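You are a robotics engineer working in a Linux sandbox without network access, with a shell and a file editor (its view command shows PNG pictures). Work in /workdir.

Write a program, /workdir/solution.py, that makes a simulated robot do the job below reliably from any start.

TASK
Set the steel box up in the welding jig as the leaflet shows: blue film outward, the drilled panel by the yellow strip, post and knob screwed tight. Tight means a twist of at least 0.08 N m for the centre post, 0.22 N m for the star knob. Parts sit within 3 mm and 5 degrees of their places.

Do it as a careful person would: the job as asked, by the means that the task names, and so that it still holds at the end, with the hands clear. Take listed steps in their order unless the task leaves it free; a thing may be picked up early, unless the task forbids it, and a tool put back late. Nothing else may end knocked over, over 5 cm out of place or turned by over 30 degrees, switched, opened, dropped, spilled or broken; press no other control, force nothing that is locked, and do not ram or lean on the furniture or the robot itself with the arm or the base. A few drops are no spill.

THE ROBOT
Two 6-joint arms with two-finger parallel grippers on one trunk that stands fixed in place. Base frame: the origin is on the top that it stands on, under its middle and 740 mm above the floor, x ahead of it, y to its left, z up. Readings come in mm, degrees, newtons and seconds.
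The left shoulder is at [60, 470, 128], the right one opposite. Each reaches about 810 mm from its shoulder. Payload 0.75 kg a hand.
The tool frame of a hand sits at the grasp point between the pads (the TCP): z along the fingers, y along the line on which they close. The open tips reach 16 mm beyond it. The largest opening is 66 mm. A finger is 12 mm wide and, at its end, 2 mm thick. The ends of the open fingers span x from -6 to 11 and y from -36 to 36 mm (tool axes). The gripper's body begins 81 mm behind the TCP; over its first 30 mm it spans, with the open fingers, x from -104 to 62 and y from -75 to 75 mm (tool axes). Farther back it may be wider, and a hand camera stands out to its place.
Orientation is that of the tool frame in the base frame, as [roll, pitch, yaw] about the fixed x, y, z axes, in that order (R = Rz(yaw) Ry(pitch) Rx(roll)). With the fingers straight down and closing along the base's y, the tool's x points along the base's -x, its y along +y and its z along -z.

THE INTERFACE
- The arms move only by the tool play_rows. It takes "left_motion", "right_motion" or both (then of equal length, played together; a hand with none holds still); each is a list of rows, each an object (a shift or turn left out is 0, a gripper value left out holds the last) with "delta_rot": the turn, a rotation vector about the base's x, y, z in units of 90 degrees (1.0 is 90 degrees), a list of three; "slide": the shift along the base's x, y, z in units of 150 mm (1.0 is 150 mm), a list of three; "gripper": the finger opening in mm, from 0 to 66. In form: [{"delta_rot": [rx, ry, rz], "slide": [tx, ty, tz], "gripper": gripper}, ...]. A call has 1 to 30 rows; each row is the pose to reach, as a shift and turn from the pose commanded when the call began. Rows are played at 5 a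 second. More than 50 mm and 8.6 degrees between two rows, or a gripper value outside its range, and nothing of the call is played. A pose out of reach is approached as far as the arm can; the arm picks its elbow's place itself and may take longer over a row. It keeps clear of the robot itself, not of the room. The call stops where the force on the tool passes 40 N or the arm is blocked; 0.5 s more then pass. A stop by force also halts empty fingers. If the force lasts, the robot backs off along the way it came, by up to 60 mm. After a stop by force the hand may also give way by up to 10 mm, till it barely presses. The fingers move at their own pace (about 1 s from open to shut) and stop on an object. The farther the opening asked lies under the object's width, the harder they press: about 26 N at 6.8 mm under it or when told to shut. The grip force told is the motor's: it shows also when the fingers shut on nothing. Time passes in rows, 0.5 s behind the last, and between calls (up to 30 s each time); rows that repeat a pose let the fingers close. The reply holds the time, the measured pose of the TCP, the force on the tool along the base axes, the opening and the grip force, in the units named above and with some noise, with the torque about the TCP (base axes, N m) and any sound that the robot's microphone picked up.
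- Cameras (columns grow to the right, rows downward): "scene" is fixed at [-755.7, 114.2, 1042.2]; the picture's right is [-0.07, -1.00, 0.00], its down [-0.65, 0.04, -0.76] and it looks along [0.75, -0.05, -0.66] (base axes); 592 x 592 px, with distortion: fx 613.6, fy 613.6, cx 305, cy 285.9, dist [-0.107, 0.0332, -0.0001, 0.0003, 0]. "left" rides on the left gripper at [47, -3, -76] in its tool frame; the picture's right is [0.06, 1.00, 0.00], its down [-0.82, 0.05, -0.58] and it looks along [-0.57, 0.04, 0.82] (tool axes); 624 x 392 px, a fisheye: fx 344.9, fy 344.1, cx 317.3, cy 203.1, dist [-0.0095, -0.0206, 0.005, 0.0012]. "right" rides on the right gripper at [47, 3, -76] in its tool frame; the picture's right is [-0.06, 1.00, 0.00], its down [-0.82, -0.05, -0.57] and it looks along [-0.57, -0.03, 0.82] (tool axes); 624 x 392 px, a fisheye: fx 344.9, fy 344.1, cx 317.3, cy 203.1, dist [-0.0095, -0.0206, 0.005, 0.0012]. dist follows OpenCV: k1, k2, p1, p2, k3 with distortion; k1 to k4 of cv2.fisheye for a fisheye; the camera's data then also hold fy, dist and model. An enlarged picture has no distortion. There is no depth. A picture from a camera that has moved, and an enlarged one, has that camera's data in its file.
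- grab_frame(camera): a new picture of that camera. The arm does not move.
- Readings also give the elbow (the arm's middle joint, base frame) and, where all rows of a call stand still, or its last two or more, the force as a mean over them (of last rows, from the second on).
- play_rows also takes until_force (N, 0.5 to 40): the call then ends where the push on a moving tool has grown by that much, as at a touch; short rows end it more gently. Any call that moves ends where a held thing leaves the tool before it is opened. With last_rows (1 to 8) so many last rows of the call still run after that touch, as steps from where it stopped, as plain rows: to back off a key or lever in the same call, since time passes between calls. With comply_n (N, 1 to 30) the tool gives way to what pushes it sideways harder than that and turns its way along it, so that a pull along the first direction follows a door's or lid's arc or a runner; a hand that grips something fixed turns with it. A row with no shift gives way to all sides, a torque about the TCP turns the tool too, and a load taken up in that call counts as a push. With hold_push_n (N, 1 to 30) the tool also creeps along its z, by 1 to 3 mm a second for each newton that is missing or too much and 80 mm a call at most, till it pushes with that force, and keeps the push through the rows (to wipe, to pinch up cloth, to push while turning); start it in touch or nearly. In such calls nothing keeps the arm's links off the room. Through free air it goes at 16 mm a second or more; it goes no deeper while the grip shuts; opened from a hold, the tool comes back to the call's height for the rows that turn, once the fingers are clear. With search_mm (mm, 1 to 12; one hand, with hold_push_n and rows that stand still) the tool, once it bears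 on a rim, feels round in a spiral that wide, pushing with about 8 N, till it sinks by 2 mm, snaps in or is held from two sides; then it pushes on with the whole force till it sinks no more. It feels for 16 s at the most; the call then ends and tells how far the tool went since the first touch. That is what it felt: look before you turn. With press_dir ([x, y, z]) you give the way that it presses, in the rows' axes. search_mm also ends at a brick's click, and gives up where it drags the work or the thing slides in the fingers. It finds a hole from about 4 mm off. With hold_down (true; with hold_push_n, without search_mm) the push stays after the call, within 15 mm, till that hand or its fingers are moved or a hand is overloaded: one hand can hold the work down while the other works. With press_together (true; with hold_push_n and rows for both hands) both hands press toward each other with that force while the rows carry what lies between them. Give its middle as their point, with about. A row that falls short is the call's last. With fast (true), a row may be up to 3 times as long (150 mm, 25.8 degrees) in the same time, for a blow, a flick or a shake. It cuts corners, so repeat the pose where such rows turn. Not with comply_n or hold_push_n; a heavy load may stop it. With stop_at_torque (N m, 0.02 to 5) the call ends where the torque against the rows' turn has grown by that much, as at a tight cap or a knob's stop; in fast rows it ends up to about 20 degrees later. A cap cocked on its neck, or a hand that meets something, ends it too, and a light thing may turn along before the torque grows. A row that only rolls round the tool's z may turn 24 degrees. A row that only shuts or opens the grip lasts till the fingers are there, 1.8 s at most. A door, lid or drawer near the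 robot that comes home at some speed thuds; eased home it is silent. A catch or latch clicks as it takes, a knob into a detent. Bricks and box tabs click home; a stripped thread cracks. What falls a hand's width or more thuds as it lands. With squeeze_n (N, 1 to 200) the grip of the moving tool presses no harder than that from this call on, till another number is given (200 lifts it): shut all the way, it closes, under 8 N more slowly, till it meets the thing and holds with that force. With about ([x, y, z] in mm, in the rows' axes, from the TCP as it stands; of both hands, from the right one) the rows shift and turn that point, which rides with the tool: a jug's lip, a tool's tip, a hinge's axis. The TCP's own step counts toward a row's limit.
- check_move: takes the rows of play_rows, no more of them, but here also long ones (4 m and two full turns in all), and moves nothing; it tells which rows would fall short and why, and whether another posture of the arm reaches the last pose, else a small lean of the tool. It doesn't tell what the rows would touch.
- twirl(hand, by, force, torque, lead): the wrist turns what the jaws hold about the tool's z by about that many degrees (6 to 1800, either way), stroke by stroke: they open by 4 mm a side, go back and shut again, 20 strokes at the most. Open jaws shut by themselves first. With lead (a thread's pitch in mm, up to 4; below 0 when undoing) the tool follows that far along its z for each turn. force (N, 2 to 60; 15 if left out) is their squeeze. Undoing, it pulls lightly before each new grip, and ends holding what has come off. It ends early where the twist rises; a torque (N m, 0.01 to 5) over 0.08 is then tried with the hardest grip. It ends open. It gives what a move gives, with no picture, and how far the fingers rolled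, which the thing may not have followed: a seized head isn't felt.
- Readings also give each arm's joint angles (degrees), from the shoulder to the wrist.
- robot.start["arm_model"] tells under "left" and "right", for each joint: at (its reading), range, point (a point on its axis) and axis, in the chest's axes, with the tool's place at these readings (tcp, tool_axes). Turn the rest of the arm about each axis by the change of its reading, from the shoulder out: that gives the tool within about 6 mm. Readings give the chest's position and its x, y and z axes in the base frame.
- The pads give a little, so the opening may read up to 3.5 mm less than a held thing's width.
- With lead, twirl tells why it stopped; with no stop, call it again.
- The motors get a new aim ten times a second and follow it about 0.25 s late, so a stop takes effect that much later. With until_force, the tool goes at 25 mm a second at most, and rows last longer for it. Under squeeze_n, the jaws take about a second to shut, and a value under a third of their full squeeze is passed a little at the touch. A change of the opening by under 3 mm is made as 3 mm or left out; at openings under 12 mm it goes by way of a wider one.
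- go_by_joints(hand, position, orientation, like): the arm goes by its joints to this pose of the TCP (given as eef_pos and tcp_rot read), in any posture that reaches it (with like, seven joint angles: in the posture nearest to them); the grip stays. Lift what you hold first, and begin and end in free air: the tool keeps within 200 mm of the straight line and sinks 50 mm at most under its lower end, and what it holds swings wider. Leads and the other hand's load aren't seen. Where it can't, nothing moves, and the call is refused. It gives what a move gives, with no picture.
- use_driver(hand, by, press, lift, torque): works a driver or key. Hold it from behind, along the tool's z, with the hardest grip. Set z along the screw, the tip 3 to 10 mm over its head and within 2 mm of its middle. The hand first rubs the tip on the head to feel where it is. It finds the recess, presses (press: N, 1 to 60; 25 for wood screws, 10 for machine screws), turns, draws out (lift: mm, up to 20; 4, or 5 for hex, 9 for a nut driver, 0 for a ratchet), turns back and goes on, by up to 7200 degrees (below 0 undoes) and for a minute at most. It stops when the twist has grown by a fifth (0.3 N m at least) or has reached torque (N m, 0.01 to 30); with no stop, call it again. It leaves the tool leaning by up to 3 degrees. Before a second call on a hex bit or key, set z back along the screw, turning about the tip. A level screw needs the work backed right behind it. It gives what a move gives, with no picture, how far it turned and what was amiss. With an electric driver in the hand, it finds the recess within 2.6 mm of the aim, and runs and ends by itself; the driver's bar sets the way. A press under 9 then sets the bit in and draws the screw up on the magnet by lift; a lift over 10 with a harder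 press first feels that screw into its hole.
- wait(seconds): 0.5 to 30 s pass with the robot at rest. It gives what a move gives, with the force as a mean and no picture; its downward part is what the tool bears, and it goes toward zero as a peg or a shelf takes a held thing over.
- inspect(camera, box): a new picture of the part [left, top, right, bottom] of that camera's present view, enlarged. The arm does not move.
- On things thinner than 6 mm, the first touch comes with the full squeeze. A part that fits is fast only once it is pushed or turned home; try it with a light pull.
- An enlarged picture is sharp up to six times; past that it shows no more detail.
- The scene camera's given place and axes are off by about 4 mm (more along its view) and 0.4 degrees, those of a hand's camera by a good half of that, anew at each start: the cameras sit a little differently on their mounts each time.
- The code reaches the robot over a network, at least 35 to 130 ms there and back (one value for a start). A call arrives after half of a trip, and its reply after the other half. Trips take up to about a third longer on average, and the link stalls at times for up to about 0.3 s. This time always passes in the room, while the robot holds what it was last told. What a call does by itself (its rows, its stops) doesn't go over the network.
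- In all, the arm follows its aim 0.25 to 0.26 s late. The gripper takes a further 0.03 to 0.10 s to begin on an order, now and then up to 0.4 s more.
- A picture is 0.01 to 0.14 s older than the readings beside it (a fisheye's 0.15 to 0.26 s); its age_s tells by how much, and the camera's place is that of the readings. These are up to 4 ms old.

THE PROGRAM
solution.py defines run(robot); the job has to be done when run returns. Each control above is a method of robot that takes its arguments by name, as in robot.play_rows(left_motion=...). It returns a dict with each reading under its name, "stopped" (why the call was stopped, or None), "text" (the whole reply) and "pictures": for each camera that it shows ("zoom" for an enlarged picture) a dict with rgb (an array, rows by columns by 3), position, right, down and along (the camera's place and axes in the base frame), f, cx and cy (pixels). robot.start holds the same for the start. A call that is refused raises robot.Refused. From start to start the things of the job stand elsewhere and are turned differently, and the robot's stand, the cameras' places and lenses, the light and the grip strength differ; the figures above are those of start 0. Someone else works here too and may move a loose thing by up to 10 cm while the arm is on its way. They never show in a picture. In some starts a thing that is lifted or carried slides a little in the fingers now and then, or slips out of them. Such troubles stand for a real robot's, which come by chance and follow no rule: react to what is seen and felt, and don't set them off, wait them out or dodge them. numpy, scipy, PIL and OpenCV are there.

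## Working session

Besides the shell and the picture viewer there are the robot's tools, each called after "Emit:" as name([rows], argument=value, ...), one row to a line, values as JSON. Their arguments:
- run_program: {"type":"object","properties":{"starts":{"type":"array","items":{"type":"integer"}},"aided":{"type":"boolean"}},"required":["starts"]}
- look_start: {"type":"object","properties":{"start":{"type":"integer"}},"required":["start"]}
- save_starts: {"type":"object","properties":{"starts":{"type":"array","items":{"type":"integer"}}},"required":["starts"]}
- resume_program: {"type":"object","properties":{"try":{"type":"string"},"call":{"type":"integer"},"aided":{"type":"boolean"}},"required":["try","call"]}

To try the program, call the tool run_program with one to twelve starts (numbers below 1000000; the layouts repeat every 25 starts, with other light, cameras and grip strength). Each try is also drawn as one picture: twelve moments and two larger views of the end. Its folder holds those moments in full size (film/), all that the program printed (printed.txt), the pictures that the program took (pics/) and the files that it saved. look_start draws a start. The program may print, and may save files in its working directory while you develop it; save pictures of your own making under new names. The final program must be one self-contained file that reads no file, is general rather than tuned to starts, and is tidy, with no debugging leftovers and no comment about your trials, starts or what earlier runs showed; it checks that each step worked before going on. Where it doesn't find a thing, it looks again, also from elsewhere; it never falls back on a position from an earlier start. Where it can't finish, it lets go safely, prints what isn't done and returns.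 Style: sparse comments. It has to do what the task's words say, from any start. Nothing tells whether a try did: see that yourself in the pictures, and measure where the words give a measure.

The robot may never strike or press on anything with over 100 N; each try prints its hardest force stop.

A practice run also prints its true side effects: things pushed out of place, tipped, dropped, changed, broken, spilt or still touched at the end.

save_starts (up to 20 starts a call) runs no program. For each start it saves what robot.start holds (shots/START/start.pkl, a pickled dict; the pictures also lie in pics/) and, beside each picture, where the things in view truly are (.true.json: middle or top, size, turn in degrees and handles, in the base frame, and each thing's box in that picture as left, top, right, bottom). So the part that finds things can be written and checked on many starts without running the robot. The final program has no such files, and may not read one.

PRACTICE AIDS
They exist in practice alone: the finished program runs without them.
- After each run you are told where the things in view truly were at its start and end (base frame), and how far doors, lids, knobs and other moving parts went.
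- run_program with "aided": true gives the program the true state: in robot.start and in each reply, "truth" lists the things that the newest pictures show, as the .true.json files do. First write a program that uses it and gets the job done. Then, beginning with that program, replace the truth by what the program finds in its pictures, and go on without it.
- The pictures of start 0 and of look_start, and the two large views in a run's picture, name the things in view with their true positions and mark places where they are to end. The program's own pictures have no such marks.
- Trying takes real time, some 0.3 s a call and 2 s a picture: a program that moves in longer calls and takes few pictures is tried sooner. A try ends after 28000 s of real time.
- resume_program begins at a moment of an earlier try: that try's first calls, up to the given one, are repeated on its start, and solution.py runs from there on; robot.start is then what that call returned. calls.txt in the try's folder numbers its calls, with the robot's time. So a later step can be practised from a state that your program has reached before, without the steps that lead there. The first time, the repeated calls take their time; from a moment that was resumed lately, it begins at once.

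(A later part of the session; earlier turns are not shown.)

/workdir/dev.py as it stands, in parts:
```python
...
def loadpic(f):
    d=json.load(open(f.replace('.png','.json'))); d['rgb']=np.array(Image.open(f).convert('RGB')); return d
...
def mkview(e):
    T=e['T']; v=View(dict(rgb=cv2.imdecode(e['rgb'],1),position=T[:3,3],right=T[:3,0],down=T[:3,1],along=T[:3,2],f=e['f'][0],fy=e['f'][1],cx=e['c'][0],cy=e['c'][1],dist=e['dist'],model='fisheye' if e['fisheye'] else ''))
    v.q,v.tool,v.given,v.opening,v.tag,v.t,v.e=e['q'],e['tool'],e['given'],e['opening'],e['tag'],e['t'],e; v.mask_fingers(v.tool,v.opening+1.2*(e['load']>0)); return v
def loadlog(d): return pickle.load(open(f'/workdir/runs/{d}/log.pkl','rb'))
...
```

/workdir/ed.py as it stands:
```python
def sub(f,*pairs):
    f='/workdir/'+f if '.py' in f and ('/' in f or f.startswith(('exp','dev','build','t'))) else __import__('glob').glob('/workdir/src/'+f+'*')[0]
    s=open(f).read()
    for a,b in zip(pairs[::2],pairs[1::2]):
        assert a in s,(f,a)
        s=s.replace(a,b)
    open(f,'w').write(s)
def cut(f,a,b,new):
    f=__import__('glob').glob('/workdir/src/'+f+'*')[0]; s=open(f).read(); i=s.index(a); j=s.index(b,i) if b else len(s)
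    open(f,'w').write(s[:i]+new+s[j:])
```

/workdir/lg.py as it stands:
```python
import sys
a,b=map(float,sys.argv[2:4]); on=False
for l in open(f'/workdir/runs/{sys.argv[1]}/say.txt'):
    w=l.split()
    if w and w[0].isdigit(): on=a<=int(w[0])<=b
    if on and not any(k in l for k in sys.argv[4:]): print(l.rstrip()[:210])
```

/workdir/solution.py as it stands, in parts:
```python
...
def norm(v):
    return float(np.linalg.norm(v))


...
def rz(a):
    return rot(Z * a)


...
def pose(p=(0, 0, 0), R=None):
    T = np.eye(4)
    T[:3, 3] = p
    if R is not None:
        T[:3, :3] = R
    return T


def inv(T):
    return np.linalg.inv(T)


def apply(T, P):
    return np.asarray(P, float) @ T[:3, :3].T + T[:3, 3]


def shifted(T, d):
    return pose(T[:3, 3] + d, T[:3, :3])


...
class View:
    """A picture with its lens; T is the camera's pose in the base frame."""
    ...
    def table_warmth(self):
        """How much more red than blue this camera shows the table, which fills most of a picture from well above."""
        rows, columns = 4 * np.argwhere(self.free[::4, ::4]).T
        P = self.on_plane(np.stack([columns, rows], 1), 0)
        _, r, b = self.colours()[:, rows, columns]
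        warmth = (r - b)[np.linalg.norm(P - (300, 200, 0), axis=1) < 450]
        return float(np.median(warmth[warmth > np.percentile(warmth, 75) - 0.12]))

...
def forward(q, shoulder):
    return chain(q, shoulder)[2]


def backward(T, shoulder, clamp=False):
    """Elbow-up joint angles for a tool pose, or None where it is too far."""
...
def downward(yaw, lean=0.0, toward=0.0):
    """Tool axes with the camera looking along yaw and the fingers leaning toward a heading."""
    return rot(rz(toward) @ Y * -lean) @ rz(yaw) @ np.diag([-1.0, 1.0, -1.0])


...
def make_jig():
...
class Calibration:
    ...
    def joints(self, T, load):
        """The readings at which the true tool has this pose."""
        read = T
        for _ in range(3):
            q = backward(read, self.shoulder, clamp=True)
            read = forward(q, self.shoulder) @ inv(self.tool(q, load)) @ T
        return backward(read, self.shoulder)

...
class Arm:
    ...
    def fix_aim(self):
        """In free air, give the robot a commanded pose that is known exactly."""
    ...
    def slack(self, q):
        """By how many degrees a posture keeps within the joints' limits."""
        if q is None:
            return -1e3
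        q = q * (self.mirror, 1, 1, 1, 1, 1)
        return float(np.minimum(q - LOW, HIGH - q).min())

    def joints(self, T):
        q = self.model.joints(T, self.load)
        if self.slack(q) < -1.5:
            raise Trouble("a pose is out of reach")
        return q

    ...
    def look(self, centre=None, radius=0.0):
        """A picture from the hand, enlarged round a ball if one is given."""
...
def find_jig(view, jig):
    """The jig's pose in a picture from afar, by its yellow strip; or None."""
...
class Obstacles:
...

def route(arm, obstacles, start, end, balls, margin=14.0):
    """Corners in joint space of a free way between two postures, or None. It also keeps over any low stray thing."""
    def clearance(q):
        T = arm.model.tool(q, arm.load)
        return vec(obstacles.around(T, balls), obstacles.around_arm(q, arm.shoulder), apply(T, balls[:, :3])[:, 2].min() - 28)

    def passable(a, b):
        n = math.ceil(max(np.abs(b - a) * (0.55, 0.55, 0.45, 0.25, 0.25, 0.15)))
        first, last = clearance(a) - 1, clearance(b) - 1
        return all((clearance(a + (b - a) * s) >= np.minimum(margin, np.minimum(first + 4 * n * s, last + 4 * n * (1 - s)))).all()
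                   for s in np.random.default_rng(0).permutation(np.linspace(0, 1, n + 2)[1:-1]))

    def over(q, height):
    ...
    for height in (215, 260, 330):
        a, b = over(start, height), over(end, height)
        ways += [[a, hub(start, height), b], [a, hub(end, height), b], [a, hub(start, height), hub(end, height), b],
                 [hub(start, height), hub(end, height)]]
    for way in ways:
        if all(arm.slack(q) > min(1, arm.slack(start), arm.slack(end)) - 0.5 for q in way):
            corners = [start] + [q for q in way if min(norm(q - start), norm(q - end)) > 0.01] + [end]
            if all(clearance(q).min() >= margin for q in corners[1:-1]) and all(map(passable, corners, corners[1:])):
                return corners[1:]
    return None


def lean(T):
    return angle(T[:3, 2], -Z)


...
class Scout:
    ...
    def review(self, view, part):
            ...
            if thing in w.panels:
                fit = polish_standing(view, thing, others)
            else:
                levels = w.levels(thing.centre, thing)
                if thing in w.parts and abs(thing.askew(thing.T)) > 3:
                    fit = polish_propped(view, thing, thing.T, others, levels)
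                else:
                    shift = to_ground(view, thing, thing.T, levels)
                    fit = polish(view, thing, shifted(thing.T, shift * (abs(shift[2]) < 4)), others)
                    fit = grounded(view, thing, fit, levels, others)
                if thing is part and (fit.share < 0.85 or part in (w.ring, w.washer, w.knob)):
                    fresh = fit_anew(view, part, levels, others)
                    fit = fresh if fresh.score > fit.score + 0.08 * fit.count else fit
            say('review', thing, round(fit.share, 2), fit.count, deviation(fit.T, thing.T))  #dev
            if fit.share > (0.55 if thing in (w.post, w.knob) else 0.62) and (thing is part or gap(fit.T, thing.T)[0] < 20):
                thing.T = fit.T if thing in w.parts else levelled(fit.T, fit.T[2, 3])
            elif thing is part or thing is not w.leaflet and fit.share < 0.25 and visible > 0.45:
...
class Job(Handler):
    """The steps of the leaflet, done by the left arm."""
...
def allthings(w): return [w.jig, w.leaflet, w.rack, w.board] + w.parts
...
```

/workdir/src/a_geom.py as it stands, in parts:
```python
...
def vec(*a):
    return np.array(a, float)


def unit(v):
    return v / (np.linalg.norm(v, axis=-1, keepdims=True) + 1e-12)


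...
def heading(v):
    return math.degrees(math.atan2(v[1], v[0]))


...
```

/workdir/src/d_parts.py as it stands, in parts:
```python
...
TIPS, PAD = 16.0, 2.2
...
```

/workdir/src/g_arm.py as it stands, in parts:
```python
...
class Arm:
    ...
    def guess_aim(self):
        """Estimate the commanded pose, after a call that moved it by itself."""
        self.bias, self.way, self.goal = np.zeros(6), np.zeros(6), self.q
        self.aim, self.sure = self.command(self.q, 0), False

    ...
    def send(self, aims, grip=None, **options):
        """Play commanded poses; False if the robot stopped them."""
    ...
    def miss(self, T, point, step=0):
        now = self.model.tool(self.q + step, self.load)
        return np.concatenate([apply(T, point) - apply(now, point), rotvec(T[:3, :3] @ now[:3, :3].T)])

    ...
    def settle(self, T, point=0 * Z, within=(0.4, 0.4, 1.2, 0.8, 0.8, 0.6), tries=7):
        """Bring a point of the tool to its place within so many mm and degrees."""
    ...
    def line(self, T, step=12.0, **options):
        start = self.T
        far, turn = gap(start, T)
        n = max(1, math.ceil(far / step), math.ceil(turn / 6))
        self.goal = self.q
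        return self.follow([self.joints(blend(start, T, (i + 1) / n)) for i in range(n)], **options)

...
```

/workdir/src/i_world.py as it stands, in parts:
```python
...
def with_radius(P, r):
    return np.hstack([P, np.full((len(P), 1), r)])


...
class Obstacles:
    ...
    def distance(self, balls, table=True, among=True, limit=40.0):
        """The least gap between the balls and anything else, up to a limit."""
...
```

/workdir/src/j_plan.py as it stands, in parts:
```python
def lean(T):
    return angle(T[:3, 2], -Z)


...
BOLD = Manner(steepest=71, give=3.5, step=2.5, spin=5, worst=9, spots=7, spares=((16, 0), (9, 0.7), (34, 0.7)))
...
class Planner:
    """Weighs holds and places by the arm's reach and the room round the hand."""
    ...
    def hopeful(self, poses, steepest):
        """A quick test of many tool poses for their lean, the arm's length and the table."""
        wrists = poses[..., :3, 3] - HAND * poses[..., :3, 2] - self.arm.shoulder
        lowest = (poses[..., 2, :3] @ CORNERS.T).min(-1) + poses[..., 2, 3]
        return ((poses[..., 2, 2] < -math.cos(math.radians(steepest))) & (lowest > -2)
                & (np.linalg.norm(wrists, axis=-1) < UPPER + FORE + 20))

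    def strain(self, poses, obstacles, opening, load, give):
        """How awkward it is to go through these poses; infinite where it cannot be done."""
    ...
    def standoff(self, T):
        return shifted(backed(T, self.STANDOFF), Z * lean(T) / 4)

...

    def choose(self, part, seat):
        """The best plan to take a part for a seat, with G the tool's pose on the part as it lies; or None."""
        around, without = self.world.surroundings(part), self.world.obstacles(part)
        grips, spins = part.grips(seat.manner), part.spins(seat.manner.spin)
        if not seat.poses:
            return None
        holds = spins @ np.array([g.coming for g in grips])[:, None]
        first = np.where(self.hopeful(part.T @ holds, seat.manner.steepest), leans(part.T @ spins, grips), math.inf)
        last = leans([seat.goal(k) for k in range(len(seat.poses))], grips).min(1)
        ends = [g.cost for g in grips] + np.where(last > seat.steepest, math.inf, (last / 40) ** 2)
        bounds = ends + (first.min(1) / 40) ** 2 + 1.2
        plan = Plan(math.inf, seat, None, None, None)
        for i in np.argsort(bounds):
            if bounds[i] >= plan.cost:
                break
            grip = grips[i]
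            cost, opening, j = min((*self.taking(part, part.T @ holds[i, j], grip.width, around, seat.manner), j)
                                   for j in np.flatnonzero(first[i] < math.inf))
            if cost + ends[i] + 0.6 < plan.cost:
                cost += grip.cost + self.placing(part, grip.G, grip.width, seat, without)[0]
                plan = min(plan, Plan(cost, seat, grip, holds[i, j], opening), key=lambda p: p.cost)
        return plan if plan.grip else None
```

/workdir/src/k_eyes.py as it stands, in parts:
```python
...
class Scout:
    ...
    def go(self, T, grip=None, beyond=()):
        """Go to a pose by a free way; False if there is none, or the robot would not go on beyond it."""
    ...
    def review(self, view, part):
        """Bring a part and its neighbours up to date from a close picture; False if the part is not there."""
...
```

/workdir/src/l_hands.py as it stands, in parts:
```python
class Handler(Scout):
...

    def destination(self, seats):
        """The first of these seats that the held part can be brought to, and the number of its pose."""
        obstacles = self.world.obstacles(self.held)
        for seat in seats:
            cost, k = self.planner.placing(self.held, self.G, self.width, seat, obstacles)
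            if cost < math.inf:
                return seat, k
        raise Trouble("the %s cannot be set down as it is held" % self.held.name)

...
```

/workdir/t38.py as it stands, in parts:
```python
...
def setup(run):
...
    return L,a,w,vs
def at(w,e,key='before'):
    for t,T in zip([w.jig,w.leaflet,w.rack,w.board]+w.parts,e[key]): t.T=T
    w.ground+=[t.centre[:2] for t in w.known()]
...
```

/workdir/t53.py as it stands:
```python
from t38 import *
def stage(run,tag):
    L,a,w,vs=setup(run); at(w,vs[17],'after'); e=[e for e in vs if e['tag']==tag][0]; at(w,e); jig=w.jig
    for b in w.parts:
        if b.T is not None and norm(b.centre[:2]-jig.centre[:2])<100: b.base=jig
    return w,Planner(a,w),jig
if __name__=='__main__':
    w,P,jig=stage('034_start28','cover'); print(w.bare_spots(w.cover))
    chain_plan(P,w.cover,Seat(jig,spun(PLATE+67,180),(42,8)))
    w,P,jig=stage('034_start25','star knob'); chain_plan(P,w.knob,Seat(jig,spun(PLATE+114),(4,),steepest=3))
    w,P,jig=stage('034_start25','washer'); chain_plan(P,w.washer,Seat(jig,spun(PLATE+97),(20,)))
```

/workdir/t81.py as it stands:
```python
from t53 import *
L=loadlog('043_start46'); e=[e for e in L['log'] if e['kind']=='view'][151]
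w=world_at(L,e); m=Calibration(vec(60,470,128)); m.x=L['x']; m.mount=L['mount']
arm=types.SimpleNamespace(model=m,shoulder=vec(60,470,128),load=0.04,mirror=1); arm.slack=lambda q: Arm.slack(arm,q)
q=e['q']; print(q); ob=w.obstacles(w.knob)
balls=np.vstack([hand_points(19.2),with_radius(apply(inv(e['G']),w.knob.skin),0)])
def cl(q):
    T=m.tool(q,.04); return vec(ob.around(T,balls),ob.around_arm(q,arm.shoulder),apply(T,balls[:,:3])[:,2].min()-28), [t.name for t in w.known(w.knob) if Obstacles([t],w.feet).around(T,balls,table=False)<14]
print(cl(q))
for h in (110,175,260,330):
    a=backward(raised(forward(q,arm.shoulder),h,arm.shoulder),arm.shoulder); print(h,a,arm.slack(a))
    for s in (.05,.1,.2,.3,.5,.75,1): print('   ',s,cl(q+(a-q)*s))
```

```bash
cd /workdir; cat src/f_calib.py build.py t38.py; head -5 runs/043_start48/calls.txt | cut -c1-200; python3 lg.py 043_start48 266 330
```

```text
class Calibration:
    """How the true hand departs from the pose that the motors read, learned from sights of the jig."""

    SAG = vec(0, 0, 0.03, 0, 0, 0)
    # Each joint's tilt (6 x 3), its sag (6), the tool's shift (3), the camera's tilt (3), the jig's x, y and yaw.
    SPREAD = vec(.3, .4, .3, .2, .4, .2, .2, .5, .2, .3, .3, 3.5, .3, 3.5, .3, .3, .3, 3.5,
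                 .01, .03, .05, .35, .35, .01, 1.3, 1, 1.5, .25, .25, .25, 30, 30, 6)
    FLOOR = np.diag(vec(.15, .15, .2, .06, .06, .05) ** 2)

    def __init__(self, shoulder):
        self.shoulder = shoulder
        self.x = np.zeros(len(self.SPREAD))
        self.mount = np.zeros(3)
        self.origin = np.eye(4)
        self.sights = []

    @property
    def ready(self):
        return len(self.sights) > 2 and self.mount.any()

    def torques(self, q, load):
        points, axes, T = chain(q, self.shoulder)
        masses = ((1, 0.8, points[1] + 0.65 * (points[2] - points[1])),
                  (2, 0.75, points[2] + 0.63 * (points[3] - points[2])),
                  (5, 0.7, apply(T, (-13, 0, -118))), (5, load, apply(T, (0, 0, 20))))
        total = np.zeros(6)
        for last, kg, p in masses:
            d = p - points[:last + 1]
            total[:last + 1] += 0.00981 * kg * (d[:, 0] * axes[:last + 1, 1] - d[:, 1] * axes[:last + 1, 0])
        return total

    def frames(self, q, torques):
        R, p, joints = np.eye(3), self.shoulder, []
        for j, a in enumerate(q + (self.SAG + self.x[18:24]) * torques):
            R = R @ rot(self.x[3 * j:3 * j + 3])
            joints.append((p, R))
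            R = R @ rot(AXES[j] * a)
            p = p + R[:, 2] * LINKS[j]
        return joints, pose(p + R @ self.x[24:27], R)

    def tool(self, q, load):
        return self.frames(q, self.torques(q, load))[1]

    def joints(self, T, load):
        """The readings at which the true tool has this pose."""
        read = T
        for _ in range(3):
            q = backward(read, self.shoulder, clamp=True)
            read = forward(q, self.shoulder) @ inv(self.tool(q, load)) @ T
        return backward(read, self.shoulder)

    def camera(self, given):
        """The camera's pose in the tool's frame."""
        return turned(shifted(given, self.mount), rot(self.x[27:30]), Z * TIPS)

    def jig(self):
        return turned(shifted(self.origin, vec(*self.x[30:32], 0)), rz(self.x[32]))

    def learn(self, q, load, view, fit):
        weight = np.linalg.inv(2 * np.linalg.inv(fit.info + 1e-4 * np.eye(6)) + self.FLOOR)
        self.sights.append((q, self.torques(q, load), view.given, inv(view.T) @ fit.T, weight))
        for _ in range(3):
            info, pull = np.diag(self.SPREAD ** -2), -self.x * self.SPREAD ** -2
            for sight in self.sights:
                miss, J = self.linearise(*sight[:4])
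                weight = sight[4]
                if len(self.sights) > 8:
                    weight = weight / (1 + miss @ weight @ miss / 40)
                info += J.T @ weight @ J
                pull -= J.T @ weight @ miss
            self.x += np.linalg.solve(info, pull)

    def linearise(self, q, torques, given, seen):
        joints, tool = self.frames(q, torques)
        T, jig = tool @ self.camera(given) @ seen, self.jig()

        def spin(p, axes):
            return np.hstack([np.radians(np.cross(axes, T[:3, 3] - p)), axes])

        def slide(axes):
            return np.hstack([axes, 0 * axes])

        rows = [spin(p, R.T) for p, R in joints]
        rows += [spin(p, (R @ axis)[None]) * t for (p, R), axis, t in zip(joints, AXES, torques)]
        rows += [slide(tool[:3, :3].T), spin(apply(tool, Z * TIPS), tool[:3, :3].T),
                 -slide(np.eye(3)[:2]), -spin(jig[:3, 3], Z[None])]
        return deviation(T, jig), np.kron(np.eye(2), jig[:3, :3].T) @ np.vstack(rows).T
import sys,glob
fs=sorted(glob.glob('/workdir/src/[a-y]_*.py'))
if len(sys.argv)>1: fs+=['/workdir/src/z_dev.py']+[f for f in sys.argv[1:] if f!='dev']
txt=''.join(open(f).read() for f in fs)
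if len(sys.argv)==1: txt=''.join(l for l in txt.splitlines(True) if not l.rstrip().endswith('#dev'))
open('/workdir/solution.py','w').write(txt)
compile(open('/workdir/solution.py').read(),'solution.py','exec')
from dev import *
import time
class A:
    shoulder=vec(60,470,128); load=0
def setup(run):
    L=loadlog(run); a=Arm.__new__(Arm); a.shoulder=vec(60,470,128); a.load=0; a.mirror=1; a.model=Calibration(a.shoulder); a.model.x=L['x']; a.model.mount=L['mount']
    w=World(a.shoulder); vs=[e for e in L['log'] if e['kind']=='view']
    return L,a,w,vs
def at(w,e,key='before'):
    for t,T in zip([w.jig,w.leaflet,w.rack,w.board]+w.parts,e[key]): t.T=T
    w.ground+=[t.centre[:2] for t in w.known()]
def plan(P,part,seat):
    t=time.time()
    def seats():
        yield seat
        yield from P.stopovers(part,seat,part.rest+(not part.relaid))
    for s in seats():
        c=P.choose(part,s)
        if c:
            k=P.placing(part,c.grip.G,c.grip.width,s,P.world.obstacles(part))[1]
            T=part.T@c.G
            print(part.name,part.centre,'cost %.1f gripcost %.1f w%d o%d lean %d'%(c.cost,c.grip.cost,c.grip.width,c.opening,lean(T)),'bold' if s.manner is BOLD else '','direct' if s is seat else 'stop tilt %d lean %d'%(angle(s.goal(k)[:3,2],Z),lean(s.goal(k)@c.grip.G)),P.arm.model.joints(T,0),'palm %.1f'%apply(T,PALM)[:,2].min(),'%.1fs'%(time.time()-t))
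            return None if s is seat else s.goal(k)
    print(part.name,part.centre,'NONE','%.1fs'%(time.time()-t))
def chain_plan(P,part,seat):
    part.relaid=False
    for _ in range(5):
        T=plan(P,part,seat)
        if T is None: return
        part.T=T; part.relaid=True
if __name__=='__main__':
  for run,name in (('028_start17','washer'),('028_start3','cover'),('028_start5','blocks'),('028_start0','knob'),('028_start1','knob')):
    L,a,w,vs=setup(run); print(run)
    e=[e for e in vs if e['tag']=='centre post'][0]; at(w,e); P=Planner(a,w); jig=w.jig
    seat={'washer':Seat(jig,spun(PLATE+97),(20,)),'cover':Seat(jig,spun(PLATE+67,180),(42,8)),'blocks':Seat(jig,[block_pose(s) for s in range(4)],(16,)),'knob':Seat(jig,spun(PLATE+114),(4,),steepest=3)}[name]
    for part in (w.blocks if name=='blocks' else [getattr(w,name)]):
        chain_plan(P,part,seat); part.T=None
1 0.9 s go_by_joints
2 2.3 s play_rows
3 2.4 s grab_frame
4 3.1 s grab_frame
5 3.2 s grab_frame
266 v24 anchor 0.93 334 [-0.2 -0.5 0.1 -0.0 0.1 0.0]
266 v24 check centre post 0.68 256 [0.1 -0.2 -0.1 -0.0 -0.1 -0.0] loose 0.68 256 [0.1 -0.5 -0.3 -0.3 -0.1 -0.0]
266 v24 TIGHT centre post 0.15
266 v24 plan purge ring(745,316,6.4 t0 y-0) cost 5.5 width 42 opening 58 lean 37  [-12.3 67.4 35.1 1.4 40.5 6.1]
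266 v24 go 1
   TRUTH purge ring [836.0 311.0 7.0] y-158 t0
271 v25 review purge ring(745,316,6.4 t0 y-0) 0.04 9 [-1.5 2.1 -0.0 0.0 0.0 0.0]
271 v25 found purge ring(802,301,6.4 t1 y0)
271 v25 plan purge ring(802,301,6.4 t1 y0) cost 9.4 width 42 opening 58 lean 53  [-12.3 77.8 22.3 -0.9 27.7 8.0]
271 v25 go 1
275 v26 review purge ring(802,301,6.4 t1 y0) 0.87 202 [32.9 -8.4 -0.3 -0.1 -0.1 0.0]
275 v26 go 1
295 v27 review purge ring(835,293,6.5 t1 y0) 0.82 192 [-0.4 -0.2 0.1 -0.2 -0.2 -0.0]
295 v27 go 1
317 v28 review purge ring(835,292,6.6 t1 y0) 0.78 182 [-0.7 0.1 0.0 0.1 0.0 -0.0]
317 v28 TROUBLE the purge ring cannot be taken where it lies
317 v28 recover 65.90 False
```

```bash
cd /workdir; cat > mkresume.py <<'E'
# python3 mkresume.py RUN VIEW 'code' : builds a dev solution.py that goes on from that view of an earlier try
from dev import *
import base64,subprocess
run,n,code=sys.argv[1],int(sys.argv[2]),sys.argv[3]
L=loadlog(run); vs=[e for e in L['log'] if e['kind']=='view']; e=vs[n]
warm=float(np.median([mkview(v).table_warmth() for v in vs[3:10] if v['tool'] is not None and v['fisheye']]))
x=L['x'].copy(); x[30:]=0
seen=find_jig(View(loadpic(sorted(glob.glob(f'runs/{run}/pics/*scene.png'))[0])),make_jig())
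S=dict(x=x.tolist(),mount=L['mount'].tolist(),jig=L['jig'].tolist(),fix=(L['jig']@inv(seen)).tolist(),warm=warm,held=e['held'],G=None if e['G'] is None else e['G'].tolist(),
       T=[None if T is None else T.tolist() for T in e['before']],first=[None if T is None else T.tolist() for T in vs[20]['before']])
open('resume_part.py','w').write('''
STATE=%r
def resumed(self):
    S, w, arm = STATE, self.world, self.arm
    jig = w.jig
    m = arm.model; m.x, m.mount, m.origin, m.sights = np.array(S['x']), np.array(S['mount']), np.array(S['jig']), [0] * 9
    arm.warmth = S['warm']
    for t, T, F in zip(allthings(w), S['T'], S['first']):
        t.T = None if T is None else np.array(T)
        if F is not None: w.ground.append(apply(np.array(F), t.middle)[:2])
        if T is None and F is not None: t.last = np.array(F)
    for p in w.parts:
        if p.T is not None and norm((p.centre - jig.centre)[:2]) < 95: p.base = jig
        elif p.T is not None and p in w.panels: p.base = w.rack
    self.scene = View(self.robot.grab_frame(camera='scene')['pictures']['scene']); self.scene_fix = np.array(S['fix']); self.scene.T = self.scene_fix @ self.scene.T
    if S['held'] is not None:
        self.held, self.G = w.parts[S['held']], np.array(S['G']); self.held.base = None; arm.load = self.held.mass; self.width = arm.opening + 1; self.clear = arm.T[2, 3]
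    arm.fix_aim(); arm.look()
%s
Job.assemble = resumed
'''%(S,''.join('    '+l+'\n' for l in code.splitlines())))
subprocess.run(['python3','build.py','dev','resume_part.py'])
calls=[l.split() for l in open(f'runs/{run}/calls.txt') if l[0].isdigit()]
print('call',[c for c in calls if abs(float(c[1])-e['t'])<0.3])
E
python3 - <<'E'
from ed import *
sub('k_eyes','shifted(thing.T, shift * (abs(shift[2]) < 4))','shifted(thing.T, shift * (norm(shift) < 6))')
sub('i_world','''def route(arm, obstacles, start, end, balls, margin=14.0):''','''def route(arm, obstacles, start, end, balls, margin=14.0, escapes=2):''',
'''    def passable(a, b):
''','''    def passable(a, b, widening=4):
''','''        return all((clearance(a + (b - a) * s) >= np.minimum(margin, np.minimum(first + 4 * n * s, last + 4 * n * (1 - s)))).all()
                   for s in np.random.default_rng(0).permutation(np.linspace(0, 1, n + 2)[1:-1]))
''','''        return all((clearance(a + (b - a) * s) >= np.minimum(first + widening * n * s, last + widening * n * (1 - s)).clip(max=margin)).all()
                   for s in np.random.default_rng(0).permutation(np.linspace(0, 1, n + 2)[1:-1]))

    def escape(q):
        T = forward(q, arm.shoulder)
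        near = [backward(shifted(T, 35 * d), arm.shoulder) for d in [-T[:3, 2]] + [rz(a) @ X + Z / 2 for a in range(0, 360, 45)]]
        return max((p for p in near if arm.slack(p) > 0 and passable(q, p, 0)), key=lambda p: clearance(p).min(), default=q)
''','''                return corners[1:]
    return None
''','''                return corners[1:]
    if not escapes:
        return None
    a, b = (escape(q) if clearance(q)[:2].min() < 25 else q for q in (start, end))
    way = route(arm, obstacles, a, b, balls, margin, escapes - 1)
    return way and [a] + way + [end]
''')
E
cat >> t81.py <<'E'
import time
end=m.joints(pose((360,480,60),downward(0,50,0)),0.04); t=time.time()
way=route(arm,ob,q,end,balls); print(time.time()-t)
for p in way: print(p,cl(p))
E
python3 t81.py | tail -7
```

```text
    0.5 (array([ 28.43,  40.  , 144.85]), [])
    0.75 (array([ 40.  ,  40.  , 212.53]), [])
    1 (array([ 40.  ,  40.  , 275.33]), [])
0.214080810546875
[ -5.06  68.54  32.31 -57.24  64.85  83.79] (array([18.98, 40.  , 15.24]), [])
[   3.71   -5.12  149.31 -168.6    14.71  169.81] (array([33.85, 40.  ,  5.85]), [])
[   3.71   -5.12  149.31 -168.6    14.71  169.81] (array([33.85, 40.  ,  5.85]), [])
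```

```bash
cd /workdir; python3 - <<'E'
from ed import *
sub('j_plan','''    def choose(self, part, seat):''','''    def dragging(self, part):
        """A pose of the shut fingers on top of a part, and a free shift that brings it nearer; or None."""
        obstacles, out = self.world.obstacles(part), heading(part.centre - self.arm.shoulder)
        P = apply(part.T, part.skin)
        top = P[P[:, 2] > P[:, 2].max() - 1.5]
        for shift in (rz(out + turn) @ X * -40 for turn in (0, -30, 30, -60, 60)):
            if obstacles.distance(with_radius(P + shift, 0), table=False) < 5:
                continue
            options = [(math.inf, None)]
            for share, side, tilt in itertools.product((0, 0.3, 0.55, 0.75), (0, -15, 15, -30, 30), range(45, 73, 2)):
                R = downward(out + side, tilt, out + side)
                T = pose((1 - share) * top.mean(0) + share * top[(top @ shift).argmax()] - R @ vec(7.2, 0, TIPS), R)
                if self.hopeful(T, 73):
                    way = [T, shifted(T, Z * 10), self.standoff(T), shifted(T, shift)]
                    options.append((self.strain(way, obstacles, 0.0, 0.0, BOLD.give) + 6 * share, T))
            cost, T = min(options, key=lambda o: o[0])
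            if cost < math.inf:
                say('drag', part, 'cost', cost, 'lean', lean(T), self.arm.joints(T), apply(T, (7.2, 0, TIPS)) - part.centre)  #dev
                return T, shift
        return None

    def choose(self, part, seat):''')
sub('l_hands','''    def destination(self, seats):''','''    def drag(self, part):
        """Draw a part that lies too far out for a grip nearer, under the fingertips."""
        arm, tip = self.arm, vec(7.2, 0, TIPS)
        plan = self.planner.dragging(part)
        if plan and self.go(self.planner.standoff(plan[0]), 40) and self.review(arm.look(), part):
            plan = self.planner.dragging(part)
            if plan:
                T, shift = plan
                arm.fix_aim()
                arm.line(shifted(T, Z * 8), grip=0)
                arm.settle(shifted(T, Z * 4), tip, (1, 1, 1.5, 1.5, 1.5, 1.5), 4)
                say('over', arm.miss(T, tip), arm.force)  #dev
                arm.send([arm.aim] * 3, hold_push_n=4, press_dir=[0, 0, -1])
                arm.guess_aim()
                say('pressed', arm.miss(T, tip), arm.force, arm.reply['text'][:300])  #dev
                arm.line(shifted(arm.T, shift), 5, hold_push_n=4, press_dir=[0, 0, -1])
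                arm.guess_aim()
                say('dragged', arm.miss(T, tip), arm.force)  #dev
                arm.line(shifted(arm.T, Z * 25), 7)
                part.T = shifted(part.T, shift)

    def destination(self, seats):''')
E
python3 mkresume.py 043_start48 28 "
self.drag(w.ring)
w.lose(w.ring); self.take_stock(self.views_round(w.ring.last[:3,3]))
self.mount([w.ring], Seat(jig, spun(PLATE), (117, 72)))"; cat > t82.py <<'E'
from t38 import *
L,a,w,vs=setup('043_start48'); at(w,vs[28]); P=Planner(a,w); print(w.ring.centre)
say=lambda *a,**k: print(*a[2:])
import dev; dev.say=say
for d in (-20,-10,0,5,10,15,20):
    T0=w.ring.T; w.ring.T=shifted(T0,unit((w.ring.centre-a.shoulder)*(1,1,0))*d); t=time.time(); r=P.dragging(w.ring); print(d,norm((w.ring.centre-a.shoulder)[:2]),r is not None,time.time()-t); w.ring.T=T0
E
python3 t82.py
```

```text
call [['170', '317.2', 's', 'play_rows'], ['171', '317.3', 's', 'grab_frame']]
[834.85 292.35   6.6 ]
cost 6.372700255117618 lean 63.000000000058385 [ -8.27  79.96  22.11 -44.15  24.38  56.8 ] [-0.08  0.05  6.35]
-20 774.9551976223937 True 0.48994898796081543
cost 8.639762722806136 lean 59.00000000006886 [-13.05  80.41  18.74   4.14  22.49   1.8 ] [-6.32  0.94  6.26]
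-10 784.9551976223938 True 0.3081328868865967
cost 11.900904963185999 lean 59.00000000006886 [-13.12  80.76  18.05   4.31  22.82   1.61] [-15.67   2.27   6.13]
0 794.9551976223938 True 0.17400717735290527
5 799.9551976223937 False 0.5527586936950684
10 804.9551976223937 False 0.42504239082336426
15 809.9551976223937 False 0.32785940170288086
20 814.9551976223938 False 0.21956467628479004
```

```bash
cd /workdir; python3 - <<'E'
from ed import *
sub('j_plan','itertools.product((0, 0.3, 0.55, 0.75), (0, -15, 15, -30, 30), range(45, 73, 2))','itertools.product((0, 0.3, 0.55, 0.7, 0.85), (0, -7, 7, -15, 15, -30, 30), range(50, 73))')
E
python3 t82.py;python3 mkresume.py 043_start48 28 "
self.drag(w.ring)
w.lose(w.ring); self.take_stock(self.views_round(w.ring.last[:3,3]))
self.mount([w.ring], Seat(jig, spun(PLATE), (117, 72)))"
```

```text
[834.85 292.35   6.6 ]
cost 5.221096253457854 lean 60.000000000066166 [-10.84  78.61  22.95 -19.33  20.94  28.58] [-0.08  0.05  6.35]
-20 774.9551976223937 True 1.9605498313903809
cost 7.8803385183828984 lean 61.000000000063515 [-10.87  79.78  21.23 -19.97  20.55  29.09] [-6.32  0.94  6.26]
-10 784.9551976223938 True 1.3004019260406494
cost 10.710559756781043 lean 61.000000000063515 [-10.96  79.05  22.74 -20.66  19.8   29.81] [-17.75   2.57   6.11]
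0 794.9551976223938 True 0.7619097232818604
5 799.9551976223937 False 2.255614757537842
10 804.9551976223937 False 1.7976288795471191
15 809.9551976223937 False 1.3719584941864014
20 814.9551976223938 False 0.9811127185821533
call [['170', '317.2', 's', 'play_rows'], ['171', '317.3', 's', 'grab_frame']]
```

Emit:
resume_program(try="043_start48", call=171, aided=true)

```text
start 48: the program ran to its end; ended at 1254 s after 227 calls; force stops 0; side effects: none; picture: runs/044_start48/film.png
truly, at the start (base frame, mm): slotted block middle [112.0, 258.0, 14.0], turned -35.0 degrees; drilled side panel middle [454.0, 570.0, 45.0], turned -41.0 degrees; slotted block middle [225.0, 380.0, 14.0], turned -104.0 degrees; short side panel middle [424.0, 536.0, 45.0], turned -41.0 degrees; slotted block middle [227.0, 69.0, 14.0], turned 99.0 degrees; long side panel middle [484.0, 605.0, 45.0], turned -41.0 degrees; slotted block middle [411.0, 126.0, 14.0], turned 42.0 degrees; short side panel middle [394.0, 501.0, 45.0], turned -41.0 degrees; purge ring middle [745.0, 332.0, 7.0], turned -158.0 degrees; top cover middle [83.0, -123.0, 15.0], turned -124.0 degrees; thrust washer middle [529.0, 485.0, 14.0], turned 160.0 degrees; centre post middle [613.0, 518.0, 70.0], turned -135.0 degrees; star knob middle [471.0, 378.0, 18.0], turned -31.0 degrees; panel rack middle [439.0, 553.0, 14.0], turned -131.0 degrees; peg board middle [560.0, 465.0, 12.0], turned -135.0 degrees
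truly, at the end (base frame, mm): slotted block middle [112.0, 258.0, 14.0], turned -35.0 degrees; drilled side panel middle [454.0, 570.0, 45.0], turned -41.0 degrees; slotted block middle [225.0, 380.0, 14.0], turned -104.0 degrees; short side panel middle [424.0, 536.0, 45.0], turned -41.0 degrees; slotted block middle [227.0, 69.0, 14.0], turned 99.0 degrees; long side panel middle [484.0, 605.0, 45.0], turned -41.0 degrees; slotted block middle [411.0, 126.0, 14.0], turned 42.0 degrees; short side panel middle [394.0, 501.0, 45.0], turned -41.0 degrees; purge ring middle [836.0, 311.0, 7.0], turned -158.0 degrees; top cover middle [83.0, -123.0, 15.0], turned -124.0 degrees; thrust washer middle [528.0, 485.0, 14.0], turned 158.0 degrees; centre post middle [315.0, 251.0, 74.0], turned 89.0 degrees; star knob middle [471.0, 378.0, 18.0], turned -31.0 degrees; peg board middle [560.0, 465.0, 12.0], turned -135.0 degrees; panel rack middle [439.0, 553.0, 14.0], turned -131.0 degrees
386 v6 TROUBLE the purge ring cannot be taken where it lies
461 v11 TROUBLE the purge ring cannot be taken where it lies
536 v16 TROUBLE the purge ring cannot be taken where it lies
611 v21 TROUBLE the purge ring cannot be taken where it lies
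685 v26 TROUBLE the purge ring cannot be taken where it lies
760 v31 TROUBLE the purge ring cannot be taken where it lies
833 v36 TROUBLE the purge ring cannot be taken where it lies
908 v41 TROUBLE the purge ring cannot be taken where it lies
985 v46 TROUBLE the purge ring cannot be taken where it lies
1062 v51 TROUBLE the purge ring cannot be taken where it lies
1139 v56 TROUBLE the purge ring cannot be taken where it lies
1217 v61 TROUBLE the purge ring cannot be taken where it lies
Not finished: the purge ring cannot be brought to its place
real 831 s, sim 1254 s, cpu 631 s, peak 238 MB
```

```bash
cd /workdir; wc -l src/*; python3 lg.py 044_start48 0 400 | head -80
```

```text
   203 src/a_geom.py
    41 src/b_kin.py
   124 src/c_shape.py
   138 src/d_parts.py
   110 src/d_things.py
   169 src/e_fit.py
    89 src/f_calib.py
   243 src/g_arm.py
   316 src/h_find.py
   216 src/i_world.py
   191 src/j_plan.py
   302 src/k_eyes.py
   248 src/l_hands.py
   232 src/m_job.py
    77 src/z_dev.py
  2699 total
318 v0 drag purge ring(835,292,6.6 t1 y0) cost 10.73 lean 61.00 [-11.0 79.1 22.6 -20.6 19.9 29.7] [-17.7 2.6 6.1]
318 v0 go 1
323 v1 review purge ring(835,292,6.6 t1 y0) 0.89 207 [0.0 1.3 -0.2 -0.0 -0.1 -0.0]
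323 v1 drag purge ring(835,294,6.4 t1 y0) cost 10.70 lean 61.00 [-15.2 79.2 22.6 29.4 19.9 -26.7] [-17.8 2.6 6.1]
327 v1 over [0.1 0.0 -4.6 -0.2 -0.2 0.3] [5.4 -1.8 -1.5]
328 v1 pressed [-1.2 0.1 -5.5 0.1 0.4 0.1] [1.4 0.1 2.1] t: 328.4
left_eef_pos: [808.7, 301.1, 33.6]
left_tcp_rot: [168.3, 60.9, 162.3]
left_force: [1.4, 0.1, 2.1]
left_mean force: [3.69, -1.31, -0.08]
left_moment: [0.08, 0.11, 0.04]
left_opening: 0.0
left_grip_force: 25.7
left_joint angles: [15.2, 67.5, 0.0, 33.8, -28.9, 20.0, 26.1]
left_elbow: [350.0, 3
331 v1 dragged [37.0 -8.7 12.7 0.1 0.8 0.0] [5.0 -1.1 -0.2]
332 v1 go 1
336 v2 go 1
340 v3 go 1
346 v4 found purge ring(836,292,6.4 t0 y0)
346 v4 go 1
366 v5 review purge ring(836,292,6.4 t0 y0) 0.83 194 [-0.5 0.4 0.1 -0.1 -0.4 -0.0]
366 v5 go 1
386 v6 review purge ring(835,293,6.5 t1 y0) 0.79 185 [-1.5 -0.3 0.1 0.1 -0.1 -0.0]
386 v6 TROUBLE the purge ring cannot be taken where it lies
386 v6 recover 65.90 False
```

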